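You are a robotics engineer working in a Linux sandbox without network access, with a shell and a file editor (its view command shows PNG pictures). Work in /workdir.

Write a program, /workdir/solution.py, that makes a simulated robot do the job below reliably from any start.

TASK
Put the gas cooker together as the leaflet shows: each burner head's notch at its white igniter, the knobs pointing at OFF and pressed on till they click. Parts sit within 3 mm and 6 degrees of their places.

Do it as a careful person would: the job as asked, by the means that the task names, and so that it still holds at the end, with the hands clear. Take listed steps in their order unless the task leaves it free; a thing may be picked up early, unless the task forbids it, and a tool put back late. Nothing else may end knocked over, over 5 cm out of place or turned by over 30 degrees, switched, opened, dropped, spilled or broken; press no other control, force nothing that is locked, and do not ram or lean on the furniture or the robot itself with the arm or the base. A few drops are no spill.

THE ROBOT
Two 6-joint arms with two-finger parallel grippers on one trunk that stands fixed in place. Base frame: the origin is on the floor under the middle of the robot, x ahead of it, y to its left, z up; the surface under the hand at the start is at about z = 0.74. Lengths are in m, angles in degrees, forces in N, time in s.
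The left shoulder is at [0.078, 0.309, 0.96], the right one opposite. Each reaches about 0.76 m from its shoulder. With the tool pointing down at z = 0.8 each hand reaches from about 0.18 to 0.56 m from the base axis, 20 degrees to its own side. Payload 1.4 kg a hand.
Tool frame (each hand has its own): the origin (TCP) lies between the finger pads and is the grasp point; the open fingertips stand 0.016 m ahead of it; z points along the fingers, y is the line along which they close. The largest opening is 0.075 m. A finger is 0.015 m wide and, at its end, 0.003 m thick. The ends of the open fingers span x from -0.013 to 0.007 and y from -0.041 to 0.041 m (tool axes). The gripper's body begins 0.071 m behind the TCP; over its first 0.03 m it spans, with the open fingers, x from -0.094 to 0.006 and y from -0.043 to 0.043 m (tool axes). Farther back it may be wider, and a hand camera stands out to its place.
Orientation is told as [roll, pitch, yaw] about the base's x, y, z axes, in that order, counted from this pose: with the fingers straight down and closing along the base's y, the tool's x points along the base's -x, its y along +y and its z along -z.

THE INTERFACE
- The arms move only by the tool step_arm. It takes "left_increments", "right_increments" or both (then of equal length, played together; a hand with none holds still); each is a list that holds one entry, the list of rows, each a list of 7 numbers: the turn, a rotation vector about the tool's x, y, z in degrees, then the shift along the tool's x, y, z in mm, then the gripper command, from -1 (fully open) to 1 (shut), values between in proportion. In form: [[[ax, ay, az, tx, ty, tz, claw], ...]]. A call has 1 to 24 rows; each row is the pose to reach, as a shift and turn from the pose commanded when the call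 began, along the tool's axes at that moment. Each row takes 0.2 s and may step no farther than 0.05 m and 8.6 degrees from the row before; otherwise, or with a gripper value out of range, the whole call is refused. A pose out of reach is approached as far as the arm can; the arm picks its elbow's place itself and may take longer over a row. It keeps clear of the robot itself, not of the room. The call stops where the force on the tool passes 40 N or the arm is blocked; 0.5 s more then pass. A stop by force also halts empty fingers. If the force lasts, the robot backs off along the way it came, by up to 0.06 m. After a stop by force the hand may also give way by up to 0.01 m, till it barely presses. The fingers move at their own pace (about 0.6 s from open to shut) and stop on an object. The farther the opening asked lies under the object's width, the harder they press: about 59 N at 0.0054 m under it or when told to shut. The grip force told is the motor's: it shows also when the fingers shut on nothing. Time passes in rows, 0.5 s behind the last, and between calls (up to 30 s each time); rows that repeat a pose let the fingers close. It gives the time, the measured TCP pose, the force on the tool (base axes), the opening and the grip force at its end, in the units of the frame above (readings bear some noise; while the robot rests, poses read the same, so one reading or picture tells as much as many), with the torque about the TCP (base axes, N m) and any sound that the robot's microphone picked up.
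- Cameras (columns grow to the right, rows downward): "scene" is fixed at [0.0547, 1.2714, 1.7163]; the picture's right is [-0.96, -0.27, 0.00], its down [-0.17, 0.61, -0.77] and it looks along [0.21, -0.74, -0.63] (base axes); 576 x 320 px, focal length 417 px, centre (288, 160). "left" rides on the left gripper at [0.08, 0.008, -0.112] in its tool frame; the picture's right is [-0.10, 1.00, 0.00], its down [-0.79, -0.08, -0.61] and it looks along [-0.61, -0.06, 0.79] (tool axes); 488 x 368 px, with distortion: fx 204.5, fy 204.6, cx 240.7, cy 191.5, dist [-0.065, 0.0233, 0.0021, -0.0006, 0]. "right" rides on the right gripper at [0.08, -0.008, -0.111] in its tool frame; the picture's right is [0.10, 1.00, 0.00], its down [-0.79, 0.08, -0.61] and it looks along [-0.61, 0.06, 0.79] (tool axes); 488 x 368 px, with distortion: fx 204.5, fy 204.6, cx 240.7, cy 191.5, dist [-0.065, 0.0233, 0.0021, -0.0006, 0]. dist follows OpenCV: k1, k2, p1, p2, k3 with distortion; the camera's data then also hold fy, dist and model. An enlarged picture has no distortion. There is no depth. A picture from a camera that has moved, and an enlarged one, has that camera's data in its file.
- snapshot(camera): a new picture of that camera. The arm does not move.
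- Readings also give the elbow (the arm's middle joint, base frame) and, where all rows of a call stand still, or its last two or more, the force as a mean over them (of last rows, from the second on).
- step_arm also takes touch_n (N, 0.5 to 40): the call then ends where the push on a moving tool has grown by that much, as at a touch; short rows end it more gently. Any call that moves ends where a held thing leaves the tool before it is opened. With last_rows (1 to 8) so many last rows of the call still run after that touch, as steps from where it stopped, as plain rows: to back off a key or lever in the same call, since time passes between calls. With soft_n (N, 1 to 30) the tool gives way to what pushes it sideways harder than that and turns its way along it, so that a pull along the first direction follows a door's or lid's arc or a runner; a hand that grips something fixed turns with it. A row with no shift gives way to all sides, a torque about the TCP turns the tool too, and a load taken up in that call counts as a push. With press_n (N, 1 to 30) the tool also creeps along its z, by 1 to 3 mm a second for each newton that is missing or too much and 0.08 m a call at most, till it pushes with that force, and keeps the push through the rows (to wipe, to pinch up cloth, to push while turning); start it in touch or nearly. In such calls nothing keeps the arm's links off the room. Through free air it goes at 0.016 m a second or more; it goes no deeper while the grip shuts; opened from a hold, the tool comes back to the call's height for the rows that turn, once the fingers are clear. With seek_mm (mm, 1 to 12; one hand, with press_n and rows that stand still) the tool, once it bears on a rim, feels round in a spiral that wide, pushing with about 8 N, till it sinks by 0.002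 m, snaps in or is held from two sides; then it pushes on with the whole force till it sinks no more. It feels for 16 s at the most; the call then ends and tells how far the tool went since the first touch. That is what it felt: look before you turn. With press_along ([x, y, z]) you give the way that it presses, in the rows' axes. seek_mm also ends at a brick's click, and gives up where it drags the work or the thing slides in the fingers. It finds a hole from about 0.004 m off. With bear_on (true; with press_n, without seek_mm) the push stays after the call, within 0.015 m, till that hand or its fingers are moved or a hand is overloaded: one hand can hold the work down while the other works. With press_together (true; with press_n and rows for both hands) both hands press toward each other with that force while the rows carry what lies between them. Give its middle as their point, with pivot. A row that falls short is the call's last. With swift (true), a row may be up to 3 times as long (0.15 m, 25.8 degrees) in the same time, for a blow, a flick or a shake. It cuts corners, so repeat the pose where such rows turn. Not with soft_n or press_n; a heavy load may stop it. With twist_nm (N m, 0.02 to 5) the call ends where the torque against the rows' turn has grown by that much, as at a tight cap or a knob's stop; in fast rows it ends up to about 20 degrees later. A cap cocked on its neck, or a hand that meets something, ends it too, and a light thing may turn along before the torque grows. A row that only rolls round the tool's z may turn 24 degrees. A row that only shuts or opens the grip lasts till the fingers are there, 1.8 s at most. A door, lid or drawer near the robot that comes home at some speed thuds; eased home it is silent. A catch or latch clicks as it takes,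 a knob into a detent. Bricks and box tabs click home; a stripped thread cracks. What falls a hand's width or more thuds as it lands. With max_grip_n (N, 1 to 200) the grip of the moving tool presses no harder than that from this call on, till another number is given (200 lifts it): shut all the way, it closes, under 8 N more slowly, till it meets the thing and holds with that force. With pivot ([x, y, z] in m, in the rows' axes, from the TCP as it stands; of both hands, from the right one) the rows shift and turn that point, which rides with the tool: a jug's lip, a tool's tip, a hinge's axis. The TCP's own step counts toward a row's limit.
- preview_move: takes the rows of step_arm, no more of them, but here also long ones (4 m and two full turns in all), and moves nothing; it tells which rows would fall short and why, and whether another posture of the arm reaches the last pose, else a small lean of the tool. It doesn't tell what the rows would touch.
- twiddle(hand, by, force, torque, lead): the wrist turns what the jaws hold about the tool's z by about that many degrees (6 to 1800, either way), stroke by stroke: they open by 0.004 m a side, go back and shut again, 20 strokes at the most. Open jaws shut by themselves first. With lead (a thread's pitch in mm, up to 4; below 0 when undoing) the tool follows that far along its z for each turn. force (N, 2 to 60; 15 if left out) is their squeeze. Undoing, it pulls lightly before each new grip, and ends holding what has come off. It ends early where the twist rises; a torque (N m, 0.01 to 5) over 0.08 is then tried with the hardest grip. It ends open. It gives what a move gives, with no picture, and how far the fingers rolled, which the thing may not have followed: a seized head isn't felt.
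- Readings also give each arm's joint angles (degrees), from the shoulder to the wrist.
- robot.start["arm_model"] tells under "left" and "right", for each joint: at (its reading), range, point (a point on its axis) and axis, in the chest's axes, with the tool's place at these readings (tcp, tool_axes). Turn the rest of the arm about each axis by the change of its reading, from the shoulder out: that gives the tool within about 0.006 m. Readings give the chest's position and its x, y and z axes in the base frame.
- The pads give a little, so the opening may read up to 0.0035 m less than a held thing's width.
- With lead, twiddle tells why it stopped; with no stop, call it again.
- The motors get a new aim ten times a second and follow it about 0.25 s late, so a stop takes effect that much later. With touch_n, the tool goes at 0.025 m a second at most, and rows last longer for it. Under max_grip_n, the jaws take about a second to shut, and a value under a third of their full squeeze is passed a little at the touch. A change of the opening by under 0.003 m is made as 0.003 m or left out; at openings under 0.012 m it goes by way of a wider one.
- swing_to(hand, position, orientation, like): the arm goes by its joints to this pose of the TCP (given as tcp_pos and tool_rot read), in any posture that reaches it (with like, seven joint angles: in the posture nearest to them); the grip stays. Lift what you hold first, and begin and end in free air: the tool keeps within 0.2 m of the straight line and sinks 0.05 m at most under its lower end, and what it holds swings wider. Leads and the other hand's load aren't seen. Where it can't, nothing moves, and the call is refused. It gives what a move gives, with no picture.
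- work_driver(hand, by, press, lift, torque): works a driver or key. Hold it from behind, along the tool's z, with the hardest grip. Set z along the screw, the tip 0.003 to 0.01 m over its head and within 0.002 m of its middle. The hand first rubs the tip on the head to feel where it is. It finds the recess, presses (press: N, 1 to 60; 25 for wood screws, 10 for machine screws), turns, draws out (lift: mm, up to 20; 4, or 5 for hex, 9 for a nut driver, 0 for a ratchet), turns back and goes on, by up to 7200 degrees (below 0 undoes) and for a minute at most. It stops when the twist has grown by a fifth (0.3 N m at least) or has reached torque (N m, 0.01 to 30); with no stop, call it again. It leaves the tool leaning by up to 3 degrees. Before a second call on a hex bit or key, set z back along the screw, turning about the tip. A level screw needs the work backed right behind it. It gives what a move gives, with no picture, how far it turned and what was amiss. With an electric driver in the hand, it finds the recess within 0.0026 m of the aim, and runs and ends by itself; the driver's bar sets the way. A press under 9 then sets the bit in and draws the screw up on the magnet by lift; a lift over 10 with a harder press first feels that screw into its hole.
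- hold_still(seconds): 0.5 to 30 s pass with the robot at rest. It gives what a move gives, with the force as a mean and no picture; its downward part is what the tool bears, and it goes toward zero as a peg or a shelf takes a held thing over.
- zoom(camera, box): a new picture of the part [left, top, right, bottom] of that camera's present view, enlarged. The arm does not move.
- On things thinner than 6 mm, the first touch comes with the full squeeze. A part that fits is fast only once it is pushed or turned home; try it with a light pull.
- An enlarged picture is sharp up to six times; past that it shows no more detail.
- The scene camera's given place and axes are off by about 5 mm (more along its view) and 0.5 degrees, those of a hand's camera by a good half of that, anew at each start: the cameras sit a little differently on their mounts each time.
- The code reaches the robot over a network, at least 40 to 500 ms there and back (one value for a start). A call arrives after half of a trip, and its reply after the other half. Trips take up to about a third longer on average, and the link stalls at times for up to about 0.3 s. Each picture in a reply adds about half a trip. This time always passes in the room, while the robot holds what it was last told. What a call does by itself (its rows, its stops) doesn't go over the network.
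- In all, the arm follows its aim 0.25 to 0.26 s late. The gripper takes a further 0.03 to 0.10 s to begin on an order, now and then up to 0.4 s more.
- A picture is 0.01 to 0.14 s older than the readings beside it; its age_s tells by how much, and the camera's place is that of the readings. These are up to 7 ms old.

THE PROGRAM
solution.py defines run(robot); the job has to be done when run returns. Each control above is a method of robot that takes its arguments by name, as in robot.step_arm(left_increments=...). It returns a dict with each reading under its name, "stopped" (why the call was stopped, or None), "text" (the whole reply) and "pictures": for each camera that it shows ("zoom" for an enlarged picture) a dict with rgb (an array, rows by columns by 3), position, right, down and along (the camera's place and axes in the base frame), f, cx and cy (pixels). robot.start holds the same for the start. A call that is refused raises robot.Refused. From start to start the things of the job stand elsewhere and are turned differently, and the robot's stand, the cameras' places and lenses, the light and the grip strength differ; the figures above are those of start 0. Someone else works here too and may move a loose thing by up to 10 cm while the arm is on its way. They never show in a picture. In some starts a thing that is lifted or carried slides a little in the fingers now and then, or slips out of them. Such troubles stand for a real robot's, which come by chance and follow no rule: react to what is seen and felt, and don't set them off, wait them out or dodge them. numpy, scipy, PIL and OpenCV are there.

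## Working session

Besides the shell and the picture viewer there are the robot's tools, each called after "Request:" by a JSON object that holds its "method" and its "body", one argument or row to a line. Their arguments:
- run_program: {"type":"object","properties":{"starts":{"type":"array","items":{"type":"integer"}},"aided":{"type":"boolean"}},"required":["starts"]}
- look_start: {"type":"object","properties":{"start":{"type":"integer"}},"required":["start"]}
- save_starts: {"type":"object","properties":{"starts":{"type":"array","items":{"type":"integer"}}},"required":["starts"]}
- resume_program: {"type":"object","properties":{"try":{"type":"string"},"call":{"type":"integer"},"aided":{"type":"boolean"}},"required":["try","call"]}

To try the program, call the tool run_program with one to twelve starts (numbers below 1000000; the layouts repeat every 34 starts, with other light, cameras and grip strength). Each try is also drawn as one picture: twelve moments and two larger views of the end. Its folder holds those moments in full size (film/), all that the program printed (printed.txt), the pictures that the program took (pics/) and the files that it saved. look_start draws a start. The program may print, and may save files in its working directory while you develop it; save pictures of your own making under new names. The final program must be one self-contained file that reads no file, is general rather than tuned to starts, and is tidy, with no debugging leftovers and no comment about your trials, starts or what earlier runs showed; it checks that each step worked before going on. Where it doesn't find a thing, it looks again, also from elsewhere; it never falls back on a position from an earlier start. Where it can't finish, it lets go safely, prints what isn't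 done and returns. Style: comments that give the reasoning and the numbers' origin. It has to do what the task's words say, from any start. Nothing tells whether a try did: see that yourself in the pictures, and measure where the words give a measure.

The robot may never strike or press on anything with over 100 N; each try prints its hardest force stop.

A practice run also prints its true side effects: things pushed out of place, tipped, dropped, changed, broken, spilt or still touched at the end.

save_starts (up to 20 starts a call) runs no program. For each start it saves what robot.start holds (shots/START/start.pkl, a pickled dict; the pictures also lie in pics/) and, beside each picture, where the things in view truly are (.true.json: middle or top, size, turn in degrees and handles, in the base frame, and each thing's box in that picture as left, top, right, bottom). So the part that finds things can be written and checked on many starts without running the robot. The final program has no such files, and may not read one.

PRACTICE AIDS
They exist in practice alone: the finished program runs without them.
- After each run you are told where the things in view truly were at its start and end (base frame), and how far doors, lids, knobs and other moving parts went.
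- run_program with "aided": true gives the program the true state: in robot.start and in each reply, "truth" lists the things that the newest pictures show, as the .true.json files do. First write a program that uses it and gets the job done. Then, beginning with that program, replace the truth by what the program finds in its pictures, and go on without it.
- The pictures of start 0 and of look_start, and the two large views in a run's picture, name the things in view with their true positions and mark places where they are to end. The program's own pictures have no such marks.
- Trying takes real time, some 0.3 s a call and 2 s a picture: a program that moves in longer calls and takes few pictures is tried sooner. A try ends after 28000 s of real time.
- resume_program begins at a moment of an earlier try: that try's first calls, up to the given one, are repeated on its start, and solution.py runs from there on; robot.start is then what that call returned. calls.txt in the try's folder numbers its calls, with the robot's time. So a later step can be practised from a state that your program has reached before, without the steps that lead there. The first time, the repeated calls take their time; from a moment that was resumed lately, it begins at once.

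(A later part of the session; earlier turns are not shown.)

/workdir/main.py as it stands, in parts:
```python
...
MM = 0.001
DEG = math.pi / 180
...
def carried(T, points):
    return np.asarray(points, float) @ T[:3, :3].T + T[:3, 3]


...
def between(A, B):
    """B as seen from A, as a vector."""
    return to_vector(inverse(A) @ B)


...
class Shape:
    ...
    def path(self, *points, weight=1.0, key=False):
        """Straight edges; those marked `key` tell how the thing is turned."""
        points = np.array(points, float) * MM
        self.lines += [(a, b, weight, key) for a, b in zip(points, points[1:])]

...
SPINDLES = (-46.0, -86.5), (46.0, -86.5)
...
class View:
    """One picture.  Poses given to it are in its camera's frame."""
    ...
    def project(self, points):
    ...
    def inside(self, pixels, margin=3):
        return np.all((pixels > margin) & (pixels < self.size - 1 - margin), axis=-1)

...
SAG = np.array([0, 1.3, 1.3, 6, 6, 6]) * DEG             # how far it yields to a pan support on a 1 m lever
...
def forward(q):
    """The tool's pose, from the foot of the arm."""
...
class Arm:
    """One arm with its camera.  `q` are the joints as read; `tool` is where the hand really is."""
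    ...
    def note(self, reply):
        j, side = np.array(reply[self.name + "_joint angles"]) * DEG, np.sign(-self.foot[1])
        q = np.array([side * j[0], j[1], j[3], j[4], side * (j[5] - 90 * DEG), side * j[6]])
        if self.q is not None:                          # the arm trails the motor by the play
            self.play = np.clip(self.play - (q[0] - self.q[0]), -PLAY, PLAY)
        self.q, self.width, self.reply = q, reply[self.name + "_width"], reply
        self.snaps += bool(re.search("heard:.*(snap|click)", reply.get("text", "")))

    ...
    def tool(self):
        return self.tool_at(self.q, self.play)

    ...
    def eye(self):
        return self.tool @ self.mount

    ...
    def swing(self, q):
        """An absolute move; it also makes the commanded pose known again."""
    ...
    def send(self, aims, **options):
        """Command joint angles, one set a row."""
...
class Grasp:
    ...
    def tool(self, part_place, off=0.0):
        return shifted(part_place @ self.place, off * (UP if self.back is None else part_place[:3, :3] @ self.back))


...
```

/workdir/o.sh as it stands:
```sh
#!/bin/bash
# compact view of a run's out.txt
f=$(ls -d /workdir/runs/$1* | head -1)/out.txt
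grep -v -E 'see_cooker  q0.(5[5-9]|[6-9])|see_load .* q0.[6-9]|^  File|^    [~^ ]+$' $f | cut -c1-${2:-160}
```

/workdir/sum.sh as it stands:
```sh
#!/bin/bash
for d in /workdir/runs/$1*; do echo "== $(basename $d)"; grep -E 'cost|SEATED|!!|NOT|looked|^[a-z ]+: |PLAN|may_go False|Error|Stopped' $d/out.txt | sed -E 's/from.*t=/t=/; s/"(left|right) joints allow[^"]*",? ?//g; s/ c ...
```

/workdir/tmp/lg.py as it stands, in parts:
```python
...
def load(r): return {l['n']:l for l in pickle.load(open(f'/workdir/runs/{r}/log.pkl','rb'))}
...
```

View /workdir/tmp/m.png

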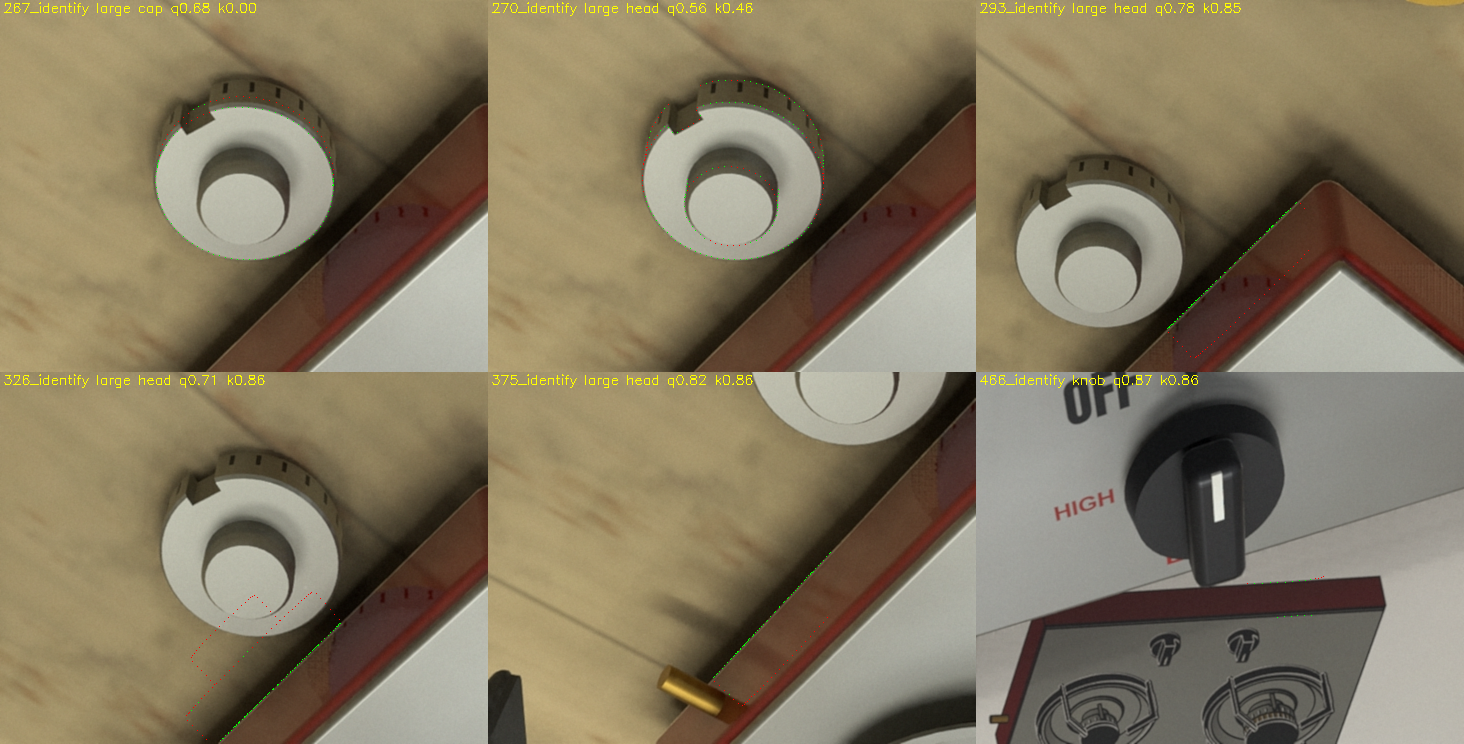

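```bash
cd /workdir; for s in 11 25; do echo "=== $s"; ./o.sh 023_start$s 130 | sed -n '/^knob/,$p' | grep -v -E 'see_cooker|see_part|see_seated' | sed -E 's/ +/ /g; s/\["(left|right) joints.*//' | paste -sd' ' | sed -E 's/ (knob (left|right|NO))/\n\1/g; s/miss //g'; done
```

```text
=== 11
knob left cost 4.9 lean 48 span 34 swing 0 from [0.372, 0.326, 0.74] tilt 0 t=397  at [-0.6 -1.6 -0.8|0.3 -0.1 0.2]  held [0.2 1.3 -0.6|0.4 -0.2 0.5] width 32.8  [-0.6 -1.1 36.4|0.2 0.2 -0.4]  [1.5 0.1 15.8|-0.6 0.1 0.8]  [-0.6 1.3 15.9|0.1 -0.2 -0.1]  [-1.0 0.4 15.9|0.0 0.1 -0.1]  [0.7 0.7 15.9|-0.1 -0.6 0.3]  [-0.2 0.3 5.9|0.7 0.7 0.7]  [-0.6 -1.2 1.9|-1.1 -0.6 -0.3]  press 18  press 30  press 30  [2.0 -2.6 3.1|0.6 -7.4 3.1]  [0.3 -1.0 7.3|-0.5 0.6 -0.1]  [3.0 -1.5 11.7|0.1 -0.2 1.1]  [1.1 -0.3 11.5|0.3 -0.1 -0.1]  [1.3 -1.5 9.9|-0.6 0.2 0.6]  [1.3 -1.5 9.8|-0.5 -0.0 0.4]  [1.3 -1.5 9.8|-0.5 -0.0 0.4]  [1.4 -0.2 11.5|0.4 -0.4 0.0]  [0.8 -0.3 11.8|0.2 0.0 0.4]  [0.0 -0.6 12.4|0.4 -0.1 -0.2]  [-3.1 -2.9 12.0|-1.0 0.6 -0.9]  [-1.9 -4.9 12.0|-0.8 0.4 0.0]  [-1.9 -4.9 12.0|-0.8 0.4 0.1]  [2.1 -1.5 9.7|-0.1 -0.4 1.4]  [-0.4 0.3 12.5|-0.1 0.0 -0.1]  [-0.2 1.0 12.1|-0.0 0.1 0.3]  [-1.3 -1.2 12.1|-0.6 0.4 -0.2]  [0.0 -1.4 11.4|-0.9 0.1 0.3]  [0.1 -1.4 11.3|-0.9 0.0 -3.7]  [-1.0 1.7 14.8|-0.2 0.4 -0.7]  [0.1 -0.1 16.6|-0.1 0.2 -0.2]  [0.2 -0.4 4.8|0.5 -3.2 -0.2]  [-0.6 -2.8 1.7|-0.7 -0.7 0.4]  press 18  press 30  press 30  [4.2 -6.6 2.0|1.3 -8.0 8.0]  [-0.2 0.8 10.1|-1.1 0.3 0.5]  [-1.7 -4.4 19.4|-1.1 -0.2 0.2]  [-0.0 -1.6 14.1|0.5 -0.1 -0.1]  [1.1 -2.4 11.0|0.9 -0.2 0.2]  [0.6 -2.4 11.2|-0.8 -0.8 122.0]  [0.6 -1.9 11.3|-0.7 -0.9 122.1] Trying anew, as out of reach.  release knob [0.381, 0.35, 0.74] tilt 6 lean 53  tile left [0.38 0.35 0.74] knob:0.57@0.47,0.23,0.74 knob:0.56@0.48,0.21,0.74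 knob:0.56@0.47,0.28,0.74 knob:0.54@0.46,0.33,0.74 1  id knob [0.47 0.23 0.74] 394 knob:0.51/0.00/t62 395 knob:0.43/0.42/t115 397 knob:0.35/0.00/t55 -> None  id knob [0.48 0.21 0.74] 409 knob:0.54/0.78/t121 408 knob:0.52/0.00/t62 411 knob:0.50/0.00/t58 -> None  id knob [0.47 0.28 0.74] 423 knob:0.61/0.55/t122 426 knob:0.49/0.00/t58 422 knob:0.40/0.00/t65 -> None  id knob [0.46 0.33 0.74] 437 knob:0.58/0.85/t121 436 knob:0.54/0.00/t63 441 knob:0.45/0.00/t122 -> None  id knob [0.48 0.19 0.74] 451 knob:0.52/0.56/t118 450 knob:0.40/0.00/t65 453 knob:0.39/0.00/t48 -> None  id knob [0.46 0.3 0.74] 465 knob:0.62/0.77/t121 467 knob:0.47/0.00/t58 464 knob:0.43/0.00/t65 -> None  id knob [0.38 0.35 0.74] 480 knob:0.94/0.93/t0 477 knob:0.94/0.93/t0 483 knob:0.59/0.00/t170 -> knob [0.381, 0.349, 0.75] tilt
knob left cost 7.4 lean 48 span 34 swing 0 from [0.381, 0.349, 0.74] tilt 0 t=534  at [-1.2 -0.2 0.0|0.0 -0.3 0.1]  held [-0.1 1.0 -0.6|0.3 -0.1 0.1] width 32.8  [1.3 -1.4 36.4|0.7 0.8 -1.1]  [2.4 0.9 15.5|0.2 -0.9 1.1]  [-0.1 1.4 10.7|-0.3 -0.2 -1.1]  [0.9 0.0 16.9|0.1 -0.2 1.0]  [-0.9 2.0 11.7|0.1 0.1 -1.1]  [-0.9 -2.0 10.9|-0.4 0.4 0.1]  [-0.9 -1.9 10.9|-0.5 0.0 -0.1]  [-0.9 -1.9 10.9|-0.4 -0.0 -0.1]  [0.1 -0.1 11.4|0.1 0.1 -0.1]  [1.7 0.3 12.7|0.5 -0.6 1.1]  [-0.3 -0.1 9.5|-0.2 -0.2 0.4]  [-0.1 -0.5 8.1|-0.4 0.5 -1.3]  [0.5 -0.6 2.1|-1.4 0.3 0.2]  press 18  press 30  press 30  [0.1 -4.8 1.6|-0.5 -7.3 4.6]  [0.6 -1.6 9.5|-0.7 0.7 3.2]  [0.2 -0.3 10.6|-0.1 -0.1 -0.2]  [-0.7 -0.5 16.6|-0.2 0.2 0.2]  [0.0 -2.4 9.1|-0.2 -0.0 -0.3]  [0.0 -1.6 9.3|-0.7 -0.7 0.6]  [0.1 -0.9 8.4|-1.1 -0.7 0.7]  [0.2 0.1 6.9|0.6 0.5 -2.4]  [0.4 -1.6 15.1|-0.4 0.1 0.1]  [0.1 1.9 12.0|0.2 -0.1 0.1]  [-0.9 0.1 11.0|-0.8 0.2 0.2]  [-0.6 -1.2 10.6|-0.5 0.2 -0.2]  [-0.7 -0.8 10.5|-0.6 0.1 -0.1]  [-0.1 1.2 12.8|0.4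 0.0 0.1]  [0.0 1.1 11.9|0.2 -0.1 -0.0]  [-0.1 1.0 12.7|0.2 -0.0 0.0]  [-1.8 -1.2 11.7|-1.5 0.3 2.8]  [-1.6 -1.7 11.0|-1.2 -0.9 -0.0]  [-1.6 -1.6 11.0|-1.1 -1.0 -6.3]  [0.9 -4.3 15.3|0.2 0.1 -0.2]  [-0.4 -1.2 8.6|-0.7 -0.3 0.2]  [0.7 -2.1 15.4|0.3 -0.3 0.1]  [-2.2 -2.8 11.3|-0.8 0.5 -0.6]  [-0.4 -1.5 7.2|0.1 0.1 -0.2]  [-0.5 -4.1 1.6|0.5 0.3 -1.6]  press 18  press 30  press 30  [-0.1 -4.9 3.1|0.2 -8.6 0.6]  [2.9 4.2 11.4|-1.1 0.2 1.4]  [-0.5 1.9 21.6|-0.4 -0.2 0.4]  [-0.8 -0.5 10.4|-0.7 0.4 -0.5]  [-0.4 -0.1 10.6|-0.6 0.4 0.1]  [-0.4 -0.1 10.6|-0.6 0.4 0.1]  [0.7 1.9 13.7|2.0 -0.3 0.1]  [1.5 0.8 11.4|-1.4 -0.2 0.7]  [-3.8 -1.0 22.2|-0.3 -0.1 -1.6]  [-0.6 -0.8 9.4|-0.6 0.5 0.7]  [-0.2 -1.7 2.2|-0.1 0.3 -0.1]  press 18  press 30  press 30 Trying anew, as the knob does not go on.  release knob [0.382, 0.35, 0.741] tilt 5 lean 53  tile left [0.38 0.35 0.74] knob:0.55@0.47,0.25,0.74 knob:0.54@0.48,0.21,0.74 knob:0.54@0.47,0.27,0.74 knob:0.53@0.46,0.32,0.74 1  id knob [0.47 0.25 0.74] 649 knob:0.66/0.77/t121 651 knob:0.49/0.00/t58 648 knob:0.35/0.00/t66 -> knob [0.469, 0.252, 0.765] t
knob left cost 10.7 lean 48 span 34 swing 0 from [0.395, 0.254, 0.74] tilt 0 t=739  at [-0.5 -0.2 0.1|0.2 0.1 -0.0]  held [-0.2 1.6 0.7|-0.6 -0.5 0.3] width 32.8  [1.2 0.6 35.4|1.2 0.3 0.0]  [2.6 0.3 16.4|0.3 0.0 0.3]  [3.0 1.1 11.3|-0.3 -0.0 -0.6]  [1.5 -2.0 17.1|-0.2 0.2 1.3] Trying anew, as the cooker is not seen clearly.  release knob [0.401, 0.257, 0.739] tilt 1 lean 48
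knob left cost 13.4 lean 48 span 34 swing 0 from [0.396, 0.257, 0.74] tilt 0 t=781  at [-0.6 0.6 -0.1|-0.3 -0.2 -0.3]  held [0.1 0.6 -0.3|-0.0 -0.1 -0.4] width 32.8  [0.3 -0.2 36.7|0.3 0.2 0.0]  [0.7 -1.0 17.1|-0.1 -0.3 -0.3]  [-0.5 -0.6 16.6|-0.1 0.2 0.2]  [-0.2 -0.8 9.2|-2.0 0.2 -2.5]  [-0.1 -1.0 8.8|1.1 -0.7 2.0]  [-0.1 -1.0 8.8|1.2 -0.7 1.9]  [0.4 -0.4 6.8|0.0 -0.3 -0.6]  [-0.2 -1.1 13.4|1.0 -0.0 0.6]  [-0.0 -0.4 7.9|0.2 0.2 0.0]  [0.1 -0.5 7.3|-0.9 -0.7 -0.9]  [0.7 -1.8 2.1|-0.6 0.3 -1.2]  press 18  press 30  !! 830.4 None   SEATED knob [0.3 -1.5 0.0|-0.2 -0.2 -0.4]
knob NO PLAN Stopped, as neither hand can get at the knob. Not put on: knob real 2669s
=== 25
knob left cost 5.0 lean 0 span 11 swing 0 from [0.354, 0.253, 0.74] tilt 0 via [0.38 0.07] t=449  at [1.5 0.7 -0.0|-0.1 0.4 -0.0]  held [0.1 0.9 0.3|0.1 -0.1 -0.1] width 11.2  release knob [0.379, 0.071, 0.74] tilt 0 lean 0
knob left cost 5.0 lean 0 span 11 swing 0 from [0.375, 0.162, 0.74] tilt 0 via [0.38 0.17] t=479  at [1.5 0.2 0.2|-0.0 0.2 0.1]  held [0.1 1.5 1.2|-0.0 -0.1 -0.2] width 11.2  release knob [0.379, 0.17, 0.738] tilt 0 lean 0
knob left cost 2.7 lean 34 span 34 swing 0 from [0.38, 0.17, 0.74] tilt 0 t=502  at [1.5 -0.3 0.5|-0.0 -0.1 0.3]  held [0.2 0.4 2.0|0.4 0.5 -0.7] width 33.5  lag [ 0.18 -2.36 1.82 -1.56 0.6 0.43] q [-0.7 62.8 41.3 41.5 12.7 23.9]   [-2.4 4.1 23.0|-6.4 5.0 -0.4] Trying anew, as out of reach.  lag [ 0.28 -2.36 1.82 -1.36 0.6 0.43] q [-0.8 62.8 41.3 41.3 12.7 23.9]   release knob [0.377, 0.23, 0.737] tilt 0 lean 25
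knob left cost 2.6 lean 34 span 34 swing 0 from [0.38, 0.23, 0.74] tilt 0 t=533  at [0.5 -0.3 0.8|-0.2 0.3 0.1]  held [0.2 -0.5 1.7|-0.3 0.1 0.3] width 33.1  [-0.7 4.3 25.7|1.2 0.2 -0.3]  [-1.3 0.9 10.8|0.6 0.3 -0.2]  [0.2 -0.5 11.3|0.3 -0.2 0.0]  [0.4 0.7 10.0|0.3 -0.2 -0.0]  [0.7 -1.1 16.8|0.2 -0.1 0.5]  [0.2 -0.4 3.4|-1.1 -0.2 -0.2]  [-0.0 -1.0 1.1|0.0 0.0 -0.3]  press 18  press 30  press 30  !! 572.4 None   SEATED knob [1.7 -0.9 0.0|-0.0 -0.1 -0.1]
knob left cost 3.1 lean 42 span 34 swing 0 from [0.38, 0.07, 0.74] tilt 0 t=578  at [0.1 0.7 -0.9|-0.0 0.0 -0.1]  held [-0.4 -0.1 0.2|0.4 0.2 0.5] width 32.8  [0.1 -0.2 36.5|-0.3 -0.5 1.8]  [-0.3 -0.3 20.5|0.1 0.3 -0.7]  [1.0 -1.1 8.0|-0.8 0.1 -0.2]  [1.0 -1.8 2.0|-1.0 0.5 -0.1]  press 18  press 30  press 30  [1.8 -1.0 2.8|-0.8 -0.3 4.2]  [-1.0 0.2 13.2|0.5 -0.4 0.9]  [0.8 0.5 10.4|0.2 -0.1 0.1]  [1.6 0.2 11.2|0.6 -0.0 -0.9]  [0.9 -0.4 2.1|-0.7 -0.1 1.1]  press 18  press 30  press 30  [2.0 -1.8 2.6|-0.8 -0.3 0.7]  [-0.6 -3.1 17.7|0.1 -0.2 0.1]  [-0.8 0.6 11.4|0.1 -0.2 0.7]  [-1.1 1.1 12.6|0.1 -0.3 -0.2]  [-2.0 -3.7 9.6|0.3 0.6 -1.4]  [1.2 -0.4 6.2|-0.8 -0.1 1.3]  [1.1 -1.9 2.9|-0.4 -0.1 -0.4]  press 18  press 30  press 30  [1.5 -1.9 2.3|-0.6 0.7 -0.6]  [1.9 0.2 10.9|0.8 -0.1 0.1]  [1.1 4.3 11.9|0.2 -0.2 0.9]  [-2.3 -2.7 23.6|-0.5 0.4 -1.3]  [1.3 -1.3 5.0|-1.2 0.4 0.6]  [1.1 -1.7 2.6|-0.9 -0.1 -0.1]  press 18  press 30  press 30  [1.4 -2.0 2.2|-0.7 0.3 -0.2]  [1.6 -0.9 9.3|0.2 -0.1 0.1]  [0.9 1.7 11.5|0.0 -0.4 0.4]  [-1.9 -1.1 19.2|-0.0 0.0 -0.3]  [1.6 -1.3 2.7|-0.6 0.3 -0.4]  [1.6 -1.6 2.1|-0.7 0.5 -0.0]  press 18  press 30  press 30  [1.3 -2.1 2.1|-0.5 0.6 0.2]  [-0.5 -0.6 14.2|0.7 -0.3 0.2]  [0.0 -0.5 10.6|0.4 -0.3 -0.7]  [-0.2 -3.4 22.5|-0.8 -0.1 -0.0]  [1.0 -1.5 4.3|-0.2 0.2 0.3]  [0.1 -2.6 1.0|0.3 0.2 -0.5]  press 18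  press 30  press 30  [0.6 -2.1 1.3|0.0 0.3 -0.3]  lag [-0.31 -1.42 -0.78 2.91 -0.08 -0.22] q [-11.5 63.7 45. 31. 0.5 4. ]   [1.0 -0.3 6.3|-1.0 -0.4 1.2]  lag [ 0.2 1.39 -3.12 2.1 0.22 0.21] q [-11. 63.3 44.2 33. 2. 5. ]   [1.1 2.5 14.4|0.3 -0.1 -0.8]  [1.3 -1.4 3.2|-1.6 0.6 -0.1]  [1.5 -1.2 4.4|-0.9 0.4 0.2]  [0.7 -1.7 4.3|-1.1 0.3 0.1]  [-0.5 -0.0 17.7|-0.0 0.2 0.3]  [1.1 -1.4 1.9|-0.5 -0.1 -0.5]  press 18  press 30  press 30 Trying anew, as the knob does not go on.  release knob [0.381, 0.069, 0.739] tilt 0 lean 36
knob left cost 2.9 lean 42 span 34 swing 0 from [0.38, 0.07, 0.74] tilt 0 t=885  at [0.6 -0.7 0.1|0.0 0.3 0.1]  held [-0.2 -0.3 0.2|0.0 1.0 4.4] width 33.0  [-2.3 -0.4 38.1|0.6 -0.1 1.2]  [-0.1 2.6 14.6|-0.3 -0.2 -6.4]  [2.0 1.0 11.4|-0.7 -0.2 1.3]  [-4.0 -5.3 22.1|-1.0 0.6 -0.8]  [0.9 -0.1 11.8|0.2 -0.1 -0.8]  [1.2 -1.5 7.9|-0.4 0.2 0.1]  [0.6 -2.2 1.3|-0.3 -0.2 0.1]  press 18  press 30  !! 939.2 None   SEATED knob [0.7 -1.1 0.0|-0.2 -0.1 1.1] INSPECT t=945  SEATED large cap [-0.3 1.2 0.0|0.1 0.0 0.2]  SEATED pan support [0.6 -1.0 0.0|0.1 0.0 0.0]  SEATED knob [0.0 -0.6 0.0|-0.3 0.1 -1.0]  SEATED knob [-0.3 0.1 0.0|0.3 0.2 -0.3]  SEATED pan support [0.4 -0.4 0.0|0.3 0.3 0.1]  SEATED small cap [0.6 0.6 0.0|-0.2 0.1 -0.1] The cooker is put together. real 2868s
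```

```bash
cd /workdir; for s in 5 7 13 14 18 22 27 30; do echo "=== $s"; ./o.sh 023_start$s 130 | sed -n '/^knob/,/^INSPECT/p' | grep -v -E 'see_cooker|see_part|see_seated|  at ' | sed -E 's/ +/ /g; s/\["(left|right) joints.*//; s/from.*t=/t=/' | paste -sd' ' | sed -E 's/ (knob (left|right|NO))/\n\1/g; s/miss //g; s/!! [0-9.]+ None/snap/g'; done
```

```text
=== 5
knob left cost 2.4 lean 34 span 34 swing 0 t=446  held [-0.1 -0.2 1.4|-0.0 0.1 0.2] width 33.6  [1.7 -1.1 39.2|-2.1 0.0 -2.0]  [-2.9 0.4 17.1|-0.4 0.1 0.3]  [-3.2 0.4 12.0|1.4 0.1 -0.6]  [-2.5 -0.7 10.5|0.4 0.2 -0.2]  [-1.3 0.8 10.7|0.3 -0.1 -0.4]  [0.6 -0.8 6.1|-0.1 -0.2 -0.2]  [0.1 -1.8 0.8|-0.5 -0.1 -0.2]  press 18  press 30  snap   SEATED knob [0.4 -0.8 0.0|-0.5 0.5 0.7]
knob left cost 4.3 lean 0 span 11 swing 0 t=497  held [0.0 1.3 1.1|0.6 -0.0 0.4] width 11.2  release knob [0.339, 0.049, 0.741] tilt 0 lean 1
knob left cost 2.1 lean 34 span 34 swing 0 t=521  may_go True  held [-0.2 -0.4 1.4|0.7 0.5 -0.7] width 33.5  [3.3 1.5 40.0|-4.3 0.4 3.5]  [-3.6 -3.4 17.0|2.2 -1.4 -4.9]  [0.8 0.5 10.4|1.4 -1.1 0.2]  [-1.0 2.7 11.4|0.1 0.2 -0.2]  [0.3 3.7 12.7|0.8 0.0 -0.6]  [0.2 -1.0 9.1|-2.2 1.2 -0.8]  [0.2 -2.0 1.5|-0.8 0.5 -0.6]  press 18  press 30  press 30  [0.5 -2.6 1.2|-0.4 0.4 -0.1]  [0.4 -0.3 9.4|-0.1 -0.4 -0.6]  [-0.4 0.1 12.2|0.3 0.2 -0.8]  [0.5 -0.6 7.1|-1.2 0.1 0.3]  [0.3 -2.0 1.5|-0.8 0.2 -1.1]  press 18  press 30  snap   SEATED knob [0.7 -1.0 0.0|-0.2 0.2 -4.0] INSPECT t=624
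knob left cost 0.9 lean 34 span 34 swing 0 t=649  lag [ 0. -1.8 -1.73 2.43 0. -0.3 ] q [-12.4 56.9 59.3 31.1 0.7 -0.7]   held [-0.5 -1.2 -0.4|-0.4 0.2 0.5] width 32.8  !! 664.4 stopped in row 4 (left hand): the held thing left the tool; the commanded pose is now the measured one  Trying anew, as a move ended early: stopped in row 4 (left hand): the held thing left the tool; the commanded pose is now the meas  release knob [0.629, 0.16, 0.892] tilt 1 lean 35  tile left [0.63 0.16 0.8 ] knob:0.53@0.65,0.27,0.81 knob:0.48@0.72,0.29,0.74 knob:0.47@0.63,0.26,0.83 knob:0.46@0.64,0.25,0.81 1  id knob [0.65 0.27 0.81] 412 knob:0.56/0.23/t133 411 knob:0.46/0.44/t0 416 knob:0.43/0.56/t42 -> None  id knob [0.72 0.29 0.74] 425 knob:0.58/0.00/t135 428 knob:0.39/0.54/t42 423 small_cap:0.36/0.00/t0 -> None  id knob [0.63 0.26 0.83] 439 knob:0.53/0.25/t46 438 knob:0.49/0.00/t133 441 knob:0.37/0.62/t121 -> None  id knob [0.64 0.25 0.81] 451 knob:0.50/0.00/t133 456 knob:0.48/0.26/t88 452 knob:0.44/0.26/t46 -> None  id knob [0.71 0.27 0.74] 466 knob:0.87/0.86/t55 464 knob:0.72/0.00/t133 463 knob:0.46/0.56/t0 -> knob [0.715, 0.285, 0.761] ti INSPECT t=668
knob NO PLAN Stopped, as neither hand can get at the knob. Not put on: knob real 1817s
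=== 7
knob left cost 0.2 lean 0 span 11 swing 0 t=624  held [0.2 -0.9 -1.4|-0.5 -0.6 0.0] width 11.3  [-1.7 1.2 32.4|0.1 0.3 0.3]  [-0.6 0.7 17.2|0.4 0.0 0.0]  [-0.4 -0.4 14.1|-0.3 0.1 0.1]  [0.1 0.9 3.9|-0.0 0.3 -0.1]  [0.8 0.8 0.3|0.1 -0.0 -0.1]  press 18  press 30  snap   SEATED knob [0.1 0.8 0.0|0.0 0.2 -0.1]
knob left cost 0.3 lean 12 span 11 swing 0 t=672  held [-0.0 0.9 -0.2|-0.1 0.0 0.2] width 11.0  [-2.2 1.9 32.8|0.3 0.2 -0.3]  [-2.6 1.4 17.9|-0.3 -0.0 0.3]  [-1.3 1.1 16.4|0.1 0.2 0.3]  [-0.3 -0.8 13.7|-0.2 -0.1 -0.2]  [-0.0 -1.2 16.7|-0.4 0.1 0.2]  [-0.1 -0.5 9.8|0.0 -0.0 0.0]  [-0.3 -0.6 9.7|0.1 -0.1 -0.0]  [-0.2 -0.5 9.8|0.0 0.0 0.1]  [-1.9 -4.1 12.6|-0.9 0.4 -0.2]  [0.6 0.2 15.5|-0.2 0.2 0.2]  [0.8 -0.6 9.9|-0.2 -0.1 0.1]  [0.6 -0.6 9.8|-0.1 -0.2 -0.0]  [0.6 -0.6 9.8|-0.1 -0.2 -0.1]  [-1.2 -1.7 14.9|-0.8 0.3 0.0]  [0.1 1.1 13.9|0.1 -0.0 0.0]  [-0.4 2.2 8.0|0.4 -0.1 -0.0]  [-0.7 1.8 -0.3|-0.3 0.3 0.2]  press 18  press 30  snap   SEATED knob [-1.8 0.9 -0.4|0.5 0.3 0.1] INSPECT t=738
=== 13
knob left cost 5.6 lean 0 span 11 swing 0 t=502  held [-0.0 1.3 0.6|-0.1 0.0 -0.1] width 11.2  release knob [0.399, 0.47, 0.739] tilt 0 lean 0
knob left cost 3.2 lean 42 span 34 swing 0 t=533  held [0.2 0.5 0.1|0.3 -0.3 -1.7] width 32.7  [0.7 0.8 35.1|0.4 -0.1 -1.5]  [1.4 1.1 17.0|0.4 -0.3 0.2]  [-0.0 0.7 14.6|0.3 0.1 0.2]  [-0.3 -0.5 6.4|-1.0 -0.3 -0.4]  [0.3 -1.0 2.3|-0.5 -0.2 -0.3]  press 18  press 30  press 30  snap   SEATED knob [0.6 -1.6 0.0|-0.3 -0.2 -3.3]
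knob left cost 4.8 lean 12 span 11 swing 0 t=590  NOT THERE  tile left [0.32 0.26 0.74] knob:0.53@0.35,0.23,0.74 knob:0.46@0.26,0.23,0.74 knob:0.46@0.26,0.13,0.74 knob:0.46@0.26,0.34,0.74 1  id knob [0.35 0.23 0.74] 314 knob:0.92/0.88/t0 318 knob:0.92/0.88/t0 315 knob:0.51/0.00/t172 -> knob [0.364, 0.227, 0.75] tilt
knob left cost 4.9 lean 0 span 11 swing 0 t=608  held [-0.1 -0.2 0.4|-0.1 0.1 -0.0] width 11.2  release knob [0.356, 0.349, 0.739] tilt 1 lean 1
knob left cost 2.3 lean 42 span 34 swing 0 t=640  may_go True  held [0.0 1.2 -1.3|0.3 0.7 2.0] width 32.3  [1.5 0.8 35.0|-0.0 -0.5 0.3]  [0.7 1.2 16.4|0.3 0.1 0.2]  [1.7 1.3 12.1|0.6 -0.2 -0.3]  [0.2 0.2 12.3|0.4 0.7 0.3]  [-1.0 -3.6 10.1|-0.9 -0.2 0.3]  [-0.4 -3.5 9.8|-0.8 0.0 0.0]  [-0.3 -3.4 9.6|-0.7 0.0 0.1]  [-0.1 0.3 9.6|-0.2 0.1 0.7]  [-1.0 -0.5 12.7|-0.1 -0.0 0.4]  [-0.3 -0.8 14.8|-0.1 -0.2 -0.2]  [-1.8 -4.1 10.6|-0.7 0.4 -0.3]  [-1.0 -3.7 9.8|-0.5 0.2 -0.2]  [-1.0 -3.7 9.8|-0.5 0.2 -0.2]  [-0.1 1.0 11.1|0.4 -0.1 0.4]  [0.6 -2.3 17.4|-0.2 0.2 0.1]  [-0.7 -1.2 14.5|0.1 -0.2 0.3]  [1.4 -1.7 7.7|0.5 -0.3 0.3]  lag [-0.24 0.81 1.99 -2.44 0.68 -0. ] q [-11.2 57.1 62.7 20.1 3.6 1.7]   [1.1 -1.4 1.3|0.4 -0.2 0.2]  press 18  press 30  snap   SEATED knob [0.6 -2.1 0.0|-0.5 0.3 3.0] INSPECT t=720
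=== 14
knob left cost 0.3 lean 12 span 11 swing 0 t=894  held [-0.1 -0.1 1.3|-0.3 -0.0 -0.0] width 11.2  [0.8 3.6 36.6|1.0 0.0 0.3]  [0.5 1.9 20.4|0.4 -0.2 -0.0]  [-0.1 1.0 18.9|0.2 0.2 0.2]  [-0.7 1.8 17.6|0.4 0.1 -0.3]  [1.0 0.6 14.7|0.1 0.2 0.1]  [1.2 -1.0 10.4|-0.1 0.3 0.1]  [1.2 -1.1 10.4|-0.0 0.3 0.1]  [1.1 -1.0 10.4|-0.1 0.3 0.0]  [0.7 -2.4 14.4|-0.5 0.2 -0.4]  [0.3 -1.3 14.8|-0.3 0.1 0.0]  [-1.4 0.8 14.4|0.3 -0.1 -0.5]  [1.1 3.2 9.5|0.8 -0.1 0.1]  [1.9 1.1 6.0|0.2 -0.3 -0.4]  [1.7 1.8 0.3|0.5 -0.5 -0.1]  press 18  snap   SEATED knob [1.1 1.3 0.0|0.1 0.3 -0.5]
knob left cost 0.6 lean 24 span 11 swing 0 t=964  held [-0.1 0.5 0.9|-0.4 0.1 -0.0] width 11.0  [1.0 1.2 35.5|-0.1 0.1 0.0]  [0.1 0.4 18.6|-0.3 0.2 -0.2]  [-0.5 1.9 6.7|0.4 -0.0 -0.1]  [0.4 2.0 1.0|0.4 0.0 0.1]  press 18  snap   SEATED knob [-1.6 1.7 0.0|0.2 -0.1 -0.1] INSPECT t=1000
=== 18
knob left cost 0.3 lean 12 span 11 swing 0 t=485  held [-0.1 0.5 0.5|0.3 0.3 0.7] width 11.2  [-0.4 3.1 33.2|0.3 -0.4 -0.1]  [-0.8 -0.6 17.5|-0.5 -0.1 -0.1]  [-2.7 -1.4 12.7|-0.4 0.3 0.3]  [-0.1 -1.0 14.4|-0.3 0.0 -0.2]  [0.0 -0.2 15.8|0.5 -0.1 -0.1]  [1.1 1.7 7.0|0.2 -0.1 -0.2]  [0.7 2.0 -0.6|0.4 -0.2 -0.2]  press 18  snap   SEATED knob [1.0 0.9 0.0|0.0 0.2 -0.1]
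knob left cost 1.3 lean 12 span 34 swing 0 t=537  held [-1.4 0.3 -2.0|0.2 0.0 -0.4] width 34.4  [-1.7 0.6 35.3|0.2 -0.6 0.2]  [0.4 -1.8 17.0|0.0 -0.1 0.2]  [0.2 -2.0 14.3|0.2 0.1 -0.0]  [0.3 0.5 15.5|-0.0 -0.5 0.0]  [0.5 0.4 5.0|-0.2 -0.2 0.1]  [0.9 0.9 0.5|-0.0 -0.3 0.1]  press 18  press 30  snap   SEATED knob [-0.1 0.3 0.0|0.3 -0.4 -0.2] INSPECT t=588
=== 22
knob left cost 0.4 lean 0 span 11 swing 0 t=352  held [-0.0 0.9 0.7|0.6 0.1 0.5] width 11.2  [0.5 0.5 35.0|-0.4 0.0 -0.1]  [0.8 -1.1 17.4|-0.0 0.1 0.2]  [0.2 1.0 14.9|-0.2 -0.1 -0.2]  [-0.2 -1.0 14.0|-0.2 0.0 0.1]  [-0.6 -0.3 15.1|-0.1 -0.0 -0.1]  [0.3 0.1 7.0|0.6 0.2 0.4]  [0.4 0.4 0.4|0.4 0.1 -0.0]  press 18  snap   SEATED knob [-0.9 0.9 0.0|0.0 0.0 -0.3]
knob left cost 1.6 lean 12 span 34 swing 0 t=391  may_go True  held [0.4 -0.5 1.3|0.3 1.0 -1.3] width 33.0  [-1.5 -1.2 34.9|-0.6 0.4 0.6]  [-1.4 -2.0 16.8|-0.4 0.4 0.1]  [1.3 -0.4 14.8|-0.1 0.0 0.0]  [-0.9 2.0 16.5|0.3 -0.1 -0.4]  [-2.4 3.2 13.9|0.6 -0.4 -0.7]  [-2.2 0.5 5.3|0.2 -0.1 -0.4]  [-2.1 0.9 1.0|0.3 0.0 -0.2]  press 18  snap   SEATED knob [-0.9 0.0 0.0|0.2 0.4 1.4] INSPECT t=431
=== 27
knob left cost 1.2 lean 12 span 34 swing 0 t=409  may_go True  held [0.6 -1.2 0.2|-0.7 0.2 -0.1] width 33.9  [-0.1 0.7 33.6|0.0 -0.0 -0.2]  [-0.5 -1.7 17.0|-0.4 0.3 0.2]  [0.1 -1.3 16.2|-0.2 0.1 -0.3]  [0.9 2.1 15.3|0.5 -0.2 0.2]  [-0.0 1.1 16.3|0.0 -0.0 -0.1]  [-0.6 0.2 6.5|-0.2 -0.1 -0.3]  [-0.1 0.2 1.4|0.1 -0.1 0.2]  press 18  snap   SEATED knob [-0.4 0.6 0.0|-0.2 0.2 0.2]
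knob left cost 0.4 lean 12 span 11 swing 0 t=453  may_go True  held [0.1 -0.1 0.5|-1.0 -0.5 -0.2] width 11.1  [0.2 3.5 33.1|-0.1 0.2 -0.0]  [-0.4 2.6 16.8|0.6 0.2 -0.1]  [-0.9 -0.7 13.3|-0.5 0.3 0.0]  [-0.5 -0.4 12.4|-0.2 0.3 -0.0]  [0.2 0.7 6.3|0.2 -0.0 -0.0]  [-0.1 0.4 1.0|0.3 -0.0 0.0]  press 18  press 30  snap   snap ['heard: pop']  snap   SEATED knob [-0.6 0.9 0.0|-0.1 0.2 1.6] INSPECT t=499
=== 30
knob left cost 0.2 lean 0 span 11 swing 0 t=476  may_go True  held [0.0 1.5 1.2|0.2 -0.2 -0.0] width 11.2  [-2.3 1.4 34.9|0.4 0.6 0.2]  [-1.2 -0.6 16.4|-0.2 0.5 -0.2]  [0.5 -0.2 16.0|-0.0 -0.1 -0.0]  [0.6 1.0 5.8|0.1 -0.0 -0.0]  [0.4 0.4 0.7|-0.1 -0.0 -0.0]  press 18  snap   SEATED knob [0.6 0.2 0.0|0.2 0.2 0.1]
knob left cost 0.7 lean 12 span 11 swing 0 t=520  may_go True  held [0.0 -0.4 0.6|0.6 -0.1 0.0] width 11.2  [-1.6 0.2 34.3|0.1 0.3 0.2]  [-2.3 1.2 17.6|0.2 0.1 -0.2]  [-1.2 0.1 15.3|-0.0 0.0 -0.1]  [-0.9 -2.6 14.6|-0.5 0.2 -0.3]  [1.6 1.0 16.9|0.1 -0.1 0.1]  [-0.7 1.0 6.7|0.2 -0.2 -0.0]  [-1.1 1.0 0.3|0.2 0.1 0.3]  press 18  press 30  snap   SEATED knob [-0.7 0.8 0.0|0.3 0.2 0.3] INSPECT t=572
```

```bash
cd /workdir; ls runs/023_start25; grep -n -i press runs/023_start25/calls.txt | head -8 | cut -c1-300; sed -n 440,452p runs/023_start25/calls.txt | cut -c1-200; grep -B3 -A6 pop runs/023_start27/out.txt | cut -c1-200
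```

```text
calls.txt
cases.pkl
film
film.png
log.pkl
moves.pkl
out.txt
ov
pics
plans.pkl
printed.txt
solution.py
440 538.6 s step_arm
441 538.7 s zoom
442 540.3 s step_arm
443 541.5 s step_arm
444 542.5 s step_arm
445 542.7 s zoom
446 547.2 s step_arm
447 547.4 s zoom
448 547.6 s snapshot
449 549.2 s step_arm
450 549.3 s zoom
451 549.5 s snapshot
452 550.9 s step_arm
   press 18
   press 30
    !! 493.0 None ["left joints allow a turn about the tool's z of: [150.0, -90.0]", 'heard: snap']
    !! 494.0 None ['heard: pop']
    !! 495.4 None ["left joints allow a turn about the tool's z of: [150.0, -90.0]", 'heard: snap']
     288_see_cooker  q0.68 k0.54 [0.0 -0.1 -0.0|-0.2 -0.0 -0.0]
     289_see_seated knob q0.91 k0.88 [-0.5 1.1 -0.6|-0.1 0.2 1.6]
   SEATED knob [-0.6 0.9 0.0|-0.1 0.2 1.6]
INSPECT t=499
     291_see_cooker  q0.80 k0.28 [-0.1 0.4 -0.3|0.1 -0.2 -0.0]
```

```bash
cd /workdir; grep -B2 swing_to runs/023_start25/calls.txt | awk '$2>560 && $2<640' | paste -sd' '; echo;  grep -B2 swing_to runs/023_start11/calls.txt | awk '$2>400 && $2<470' | paste -sd' '
cat > solution.py <<'E'
import sys; sys.path.insert(0,'/workdir')
import main
from main import *
np.set_printoptions(precision=2,suppress=True,linewidth=200)
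def run(robot):
    a=Arm.__new__(Arm);a.robot=robot;a.name='left';a.foot=np.array([.06,.3,.96]);a.error=np.zeros(9);a.q=None;a.play=0;a.snaps=0;a.opening=0;a.aim=None;a.load=None
    a.note(robot.hold_still(seconds=.5))
    def show(tag):
        print(tag,'F',a.reply['left_force'],'T',a.reply['left_torque'],'dq',(a.q-q0)/DEG,'dp',(forward(a.q)[:3,3]-forward(q0)[:3,3])/MM,'rot',between(forward(q0),forward(a.q))[3:]/DEG,[l for l in a.reply['text'].split('\n') if 'heard' in l or 'stop' in l])
    q0=a.q.copy();print(q0/DEG);show('start')
    a.swing(q0);show('swung')
    here,*n=(forward(q0+d)[2,3] for d in 1e-4*np.eye(7,6,-1));lever=(np.array(n)-here)/1e-4;print(lever)
    for w in (1,2,3,4,5,6,7,8,9,10,5,0):
        try: a.send([q0-SAG*w*lever]*3)
        except Trouble as t: show('stop %s'%t);break
        show('w=%d'%w)
    robot.zoom(camera='left',box=[160,130,330,260])
E
```

```text
467 563.3 s step_arm 468 564.2 s swing_to 469 567.8 s step_arm 470 568.7 s swing_to 471 572.4 s step_arm 472 573.3 s swing_to 499 607.9 s snapshot 500 615.3 s step_arm 501 616.2 s swing_to 502 619.8 s step_arm 503 620.8 s swing_to 504 624.4 s step_arm 505 625.3 s swing_to

379 431.2 s snapshot 380 435.5 s step_arm 381 436.4 s swing_to 382 440.1 s step_arm 383 441.1 s swing_to 384 444.8 s step_arm 385 445.8 s swing_to
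```

Request:
{"method": "resume_program", "body": {
  "try": "023_start11",
  "call": 379
}}

```text
start 11: the program ran to its end; ended at 446 s after 12 calls; force stops 0; side effects: cooker small knob is still touched; picture: runs/024_start11/film.png
truly, at the start (base frame, m): gas cooker middle [0.616, 0.179, 0.786], turned 99.0 degrees; burner tray middle [0.421, 0.673, 0.747], turned -67.0 degrees; large burner head middle [0.384, -0.037, 0.753], turned -177.0 degrees; brass flame ring middle [0.388, 0.077, 0.747], turned -105.0 degrees; large burner cap middle [0.388, 0.419, 0.747], turned -165.0 degrees; pan support middle [0.642, 0.621, 0.77], turned -36.0 degrees; burner tray middle [0.44, -0.207, 0.747], turned 57.0 degrees; small burner head middle [0.373, 0.504, 0.753], turned 173.0 degrees; small burner cap middle [0.357, 0.177, 0.747], turned -99.0 degrees; pan support middle [0.694, -0.171, 0.77], turned -2.0 degrees; control knob middle [0.398, 0.254, 0.75], turned 36.0 degrees; control knob middle [0.375, 0.325, 0.75], turned 37.0 degrees
truly, at the end (base frame, m): gas cooker middle [0.616, 0.179, 0.786], turned 99.0 degrees; burner tray middle [0.566, 0.264, 0.809], turned -120.0 degrees; large burner head middle [0.598, 0.062, 0.823], turned 99.0 degrees; brass flame ring middle [0.598, 0.062, 0.837], turned -109.0 degrees; large burner cap middle [0.598, 0.061, 0.846], turned 142.0 degrees; pan support middle [0.567, 0.265, 0.832], turned -81.0 degrees; burner tray middle [0.598, 0.061, 0.809], turned 95.0 degrees; small burner head middle [0.566, 0.263, 0.823], turned 99.0 degrees; small burner cap middle [0.566, 0.263, 0.837], turned -80.0 degrees; pan support middle [0.597, 0.061, 0.832], turned 9.0 degrees; control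 knob middle [0.398, 0.254, 0.75], turned 36.0 degrees; control knob middle [0.7, 0.228, 0.816], turned 94.0 degrees; cooker leaflet middle [0.893, 0.292, 0.873], turned -88.0 degrees
[-10.2  62.4  55.8  16.4 -19.  -20.1]
start F [3.7, -0.9, 4.6] T [-0.06, 0.12, -0.01] dq [0. 0. 0. 0. 0. 0.] dp [0. 0. 0.] rot [0. 0. 0.] []
swung F [-1.5, 1.1, 0.1] T [0.01, -0.09, 0.03] dq [ 0.  -0.1  0.   0.1 -0.2 -0.1] dp [-0.08  0.52  0.94] rot [-0.19 -0.07 -0.1 ] []
[ 0.   -0.62 -0.38 -0.14 -0.03 -0.  ]
w=1 F [-0.6, -0.4, 1.4] T [0.03, 0.0, 0.03] dq [ 0.1  0.   0.   0.1 -0.1  0. ] dp [-0.21  1.45 -0.19] rot [-0.2   0.05 -0.03] []
w=2 F [3.6, -0.9, 4.1] T [-0.01, 0.02, 0.0] dq [ 0.   0.   0.1  0.  -0.2  0.1] dp [-0.46  0.73 -0.57] rot [-0.22  0.02  0.13] []
w=3 F [2.3, -0.8, 5.5] T [0.02, 0.04, -0.02] dq [ 0.1  0.1  0.2 -0.1 -0.2  0. ] dp [-0.66  1.82 -2.07] rot [-0.33  0.11 -0.  ] []
w=4 F [-3.8, 0.5, 7.4] T [-0.04, -0.06, 0.0] dq [ 0.1  0.1  0.3 -0.1 -0.2  0.1] dp [-1.13  1.98 -2.74] rot [-0.36  0.2   0.13] []
w=5 F [2.0, -1.5, 10.8] T [-0.03, 0.07, -0.03] dq [ 0.   0.1  0.5 -0.4 -0.3  0. ] dp [-1.12  1.06 -3.3 ] rot [-0.35  0.07  0.07] []
w=6 F [2.0, -0.8, 10.5] T [-0.05, -0.02, -0.04] dq [-0.1  0.   0.8 -0.7 -0.5  0.1] dp [-1.37  0.62 -3.4 ] rot [-0.43 -0.08  0.2 ] []
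w=7 F [-3.8, 0.9, 11.7] T [0.01, 0.0, -0.01] dq [ 0.   0.1  0.9 -0.8 -0.5  0.1] dp [-1.6   1.79 -4.9 ] rot [-0.53  0.01  0.17] []
w=8 F [-7.8, 1.0, 14.7] T [-0.06, -0.2, 0.0] dq [-0.1  0.2  0.9 -0.8 -0.8  0.1] dp [-1.97  1.59 -5.82] rot [-0.77 -0.01  0.27] []
stop a move ended early: stopped in row 3 (left hand): the arm was blocked; the commanded pose is now the measured one F [-4.2, 0.7, 1.3] T [-0.28, -0.14, -0.09] dq [-0.2  0.   0.7 -0.9 -1.4 -0.2] dp [-0.32  1.68 -1.77] rot [-1.1  -0.66 -0.14] ['heard: snap', 'stops so far: 1', 'stopped in row 3 (left hand): the arm was blocked; the commanded pose is now the measured one']
```

```bash
cd /workdir; cat > tmp/px.py <<'E'
import sys; sys.path.insert(0,'/workdir')
import main
from main import *
np.set_printoptions(precision=2,suppress=True,linewidth=200)
def make(robot):
    a=Arm.__new__(Arm);a.robot=robot;a.name='left';a.foot=np.array([.06,.3,.96]);a.error=np.zeros(9);a.q=None;a.play=0;a.snaps=0;a.opening=0;a.aim=None;a.load=None
    a.note(robot.hold_still(seconds=.5));q0=a.q.copy()
    def show(tag):
        print(tag,'t',a.reply['time'],'F',a.reply['left_force'],'T',a.reply['left_torque'],'dq',(a.q-q0)/DEG,'dp',(forward(a.q)[:3,3]-forward(q0)[:3,3])/MM,'rot',between(forward(q0),forward(a.q))[3:]/DEG,[l for l in a.reply['text'].split('\n') if l and not l.startswith(('time','left_','right_','chest','left joints'))])
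    here,*n=(forward(q0+d)[2,3] for d in 1e-4*np.eye(7,6,-1));lever=(np.array(n)-here)/1e-4
    return a,q0,show,lever
E
cat > solution.py <<'E'
import sys; sys.path[:0]=['/workdir','/workdir/tmp']
from px import *
def run(robot):
    a,q0,show,lever=make(robot)
    a.swing(q0);show('swung')
    for k in range(3):
        try: a.send([a.aim]*15,press_n=30,press_along=(-a.tool[2,:3]).tolist())
        except Trouble as t: show('stop');break
        show('press')
    a.note(robot.hold_still(seconds=.5));show('still')
E
```

```text
(no output)
```

Request:
{"method": "resume_program", "body": {
  "try": "023_start11",
  "call": 379
}}

```text
start 11: the program ran to its end; ended at 439 s after 5 calls; force stops 1, the hardest at 40 N; side effects: cooker small knob is still touched; picture: runs/025_start11/film.png
truly, at the start (base frame, m): gas cooker middle [0.616, 0.179, 0.786], turned 99.0 degrees; burner tray middle [0.421, 0.673, 0.747], turned -67.0 degrees; large burner head middle [0.384, -0.037, 0.753], turned -177.0 degrees; brass flame ring middle [0.388, 0.077, 0.747], turned -105.0 degrees; large burner cap middle [0.388, 0.419, 0.747], turned -165.0 degrees; pan support middle [0.642, 0.621, 0.77], turned -36.0 degrees; burner tray middle [0.44, -0.207, 0.747], turned 57.0 degrees; small burner head middle [0.373, 0.504, 0.753], turned 173.0 degrees; small burner cap middle [0.357, 0.177, 0.747], turned -99.0 degrees; pan support middle [0.694, -0.171, 0.77], turned -2.0 degrees; control knob middle [0.398, 0.254, 0.75], turned 36.0 degrees; control knob middle [0.375, 0.325, 0.75], turned 37.0 degrees
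truly, at the end (base frame, m): gas cooker middle [0.616, 0.179, 0.786], turned 99.0 degrees; burner tray middle [0.566, 0.264, 0.809], turned -120.0 degrees; large burner head middle [0.598, 0.062, 0.823], turned 99.0 degrees; brass flame ring middle [0.598, 0.062, 0.837], turned -109.0 degrees; large burner cap middle [0.598, 0.061, 0.846], turned 142.0 degrees; pan support middle [0.567, 0.265, 0.832], turned -81.0 degrees; burner tray middle [0.598, 0.061, 0.809], turned 95.0 degrees; small burner head middle [0.566, 0.263, 0.823], turned 99.0 degrees; small burner cap middle [0.566, 0.263, 0.837], turned -80.0 degrees; pan support middle [0.597, 0.061, 0.832], turned 9.0 degrees; control knob middle [0.398, 0.254, 0.75], turned 36.0 degrees; control knob middle [0.7, 0.228, 0.816], turned 94.0 degrees; cooker leaflet middle [0.893, 0.292, 0.873], turned -88.0 degrees
swung t 433.3 F [-6.5, 0.5, 1.5] T [-0.06, -0.14, -0.01] dq [ 0.1  0.   0.   0.1 -0.1  0. ] dp [-0.21  1.45 -0.19] rot [-0.2   0.05 -0.03] []
press t 437.0 F [-23.5, 0.3, 22.0] T [-0.29, 0.07, 0.2] dq [-1.1  1.2  0.5 -2.4 -5.2  0.4] dp [ 1.05  2.41 -7.46] rot [-3.83 -2.38  0.86] ['heard: snap']
stop t 438.2 F [3.1, -1.5, 1.9] T [-0.09, 0.13, 0.11] dq [-1.4  1.  -0.1 -1.4 -6.5  0.1] dp [ 0.44  2.57 -2.84] rot [-4.88 -2.67  0.82] ['stops so far: 1, the hardest at 40 N', 'stopped in row 3 (left hand): the force on the tool passed its limit at 40 N (the readings are from after the stop); the commanded pose is now the measured one']
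still t 439.4 F [0.3, -0.9, 1.6] T [-0.25, -0.14, 0.05] dq [-1.4  1.  -0.1 -1.5 -6.4 -0.1] dp [ 0.84  2.07 -2.68] rot [-4.75 -2.73  0.58] ['stops so far: 1, the hardest at 40 N']
```

```bash
cd /workdir; cat > tmp/sp.py <<'E'
import sys,pickle
sys.path[:0]=['/workdir','/workdir/tmp']
from main import *
L=pickle.load(open('runs/023_start22/log.pkl','rb'))
out=[]
for l in L:
    if l['who']!='see_cooker' or len(l['pics'])<2: continue
    v=View(l['pics'][1])
    for s in SPINDLES:
        P=carried(l['place'],np.array([*s,9])*MM);px=v.project(P);sc=v.focal[0]/P[2]*MM
        if v.inside(px,25) and sc>3.5:
            h=int(14*sc);x,y=px.astype(int);c=l['pics'][1]['rgb'][max(0,y-h):y+h,max(0,x-h):x+h]
            out.append((sc,cv2.resize(c[...,::-1],(300,300),interpolation=cv2.INTER_CUBIC)))
print(len(out),[round(o[0],1) for o in out])
cv2.imwrite('tmp/m.png',np.hstack([o[1] for o in out[::max(1,len(out)//5)][:5]]))
E
python tmp/sp.py
```

```text
18 [np.float64(4.3), np.float64(4.7), np.float64(4.8), np.float64(4.8), np.float64(4.8), np.float64(5.0), np.float64(5.1), np.float64(5.3), np.float64(4.2), np.float64(4.7), np.float64(4.7), np.float64(4.7), np.float64(4.8), np.float64(5.0), np.float64(5.2), np.float64(5.4), np.float64(5.4), np.float64(5.4)]
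```

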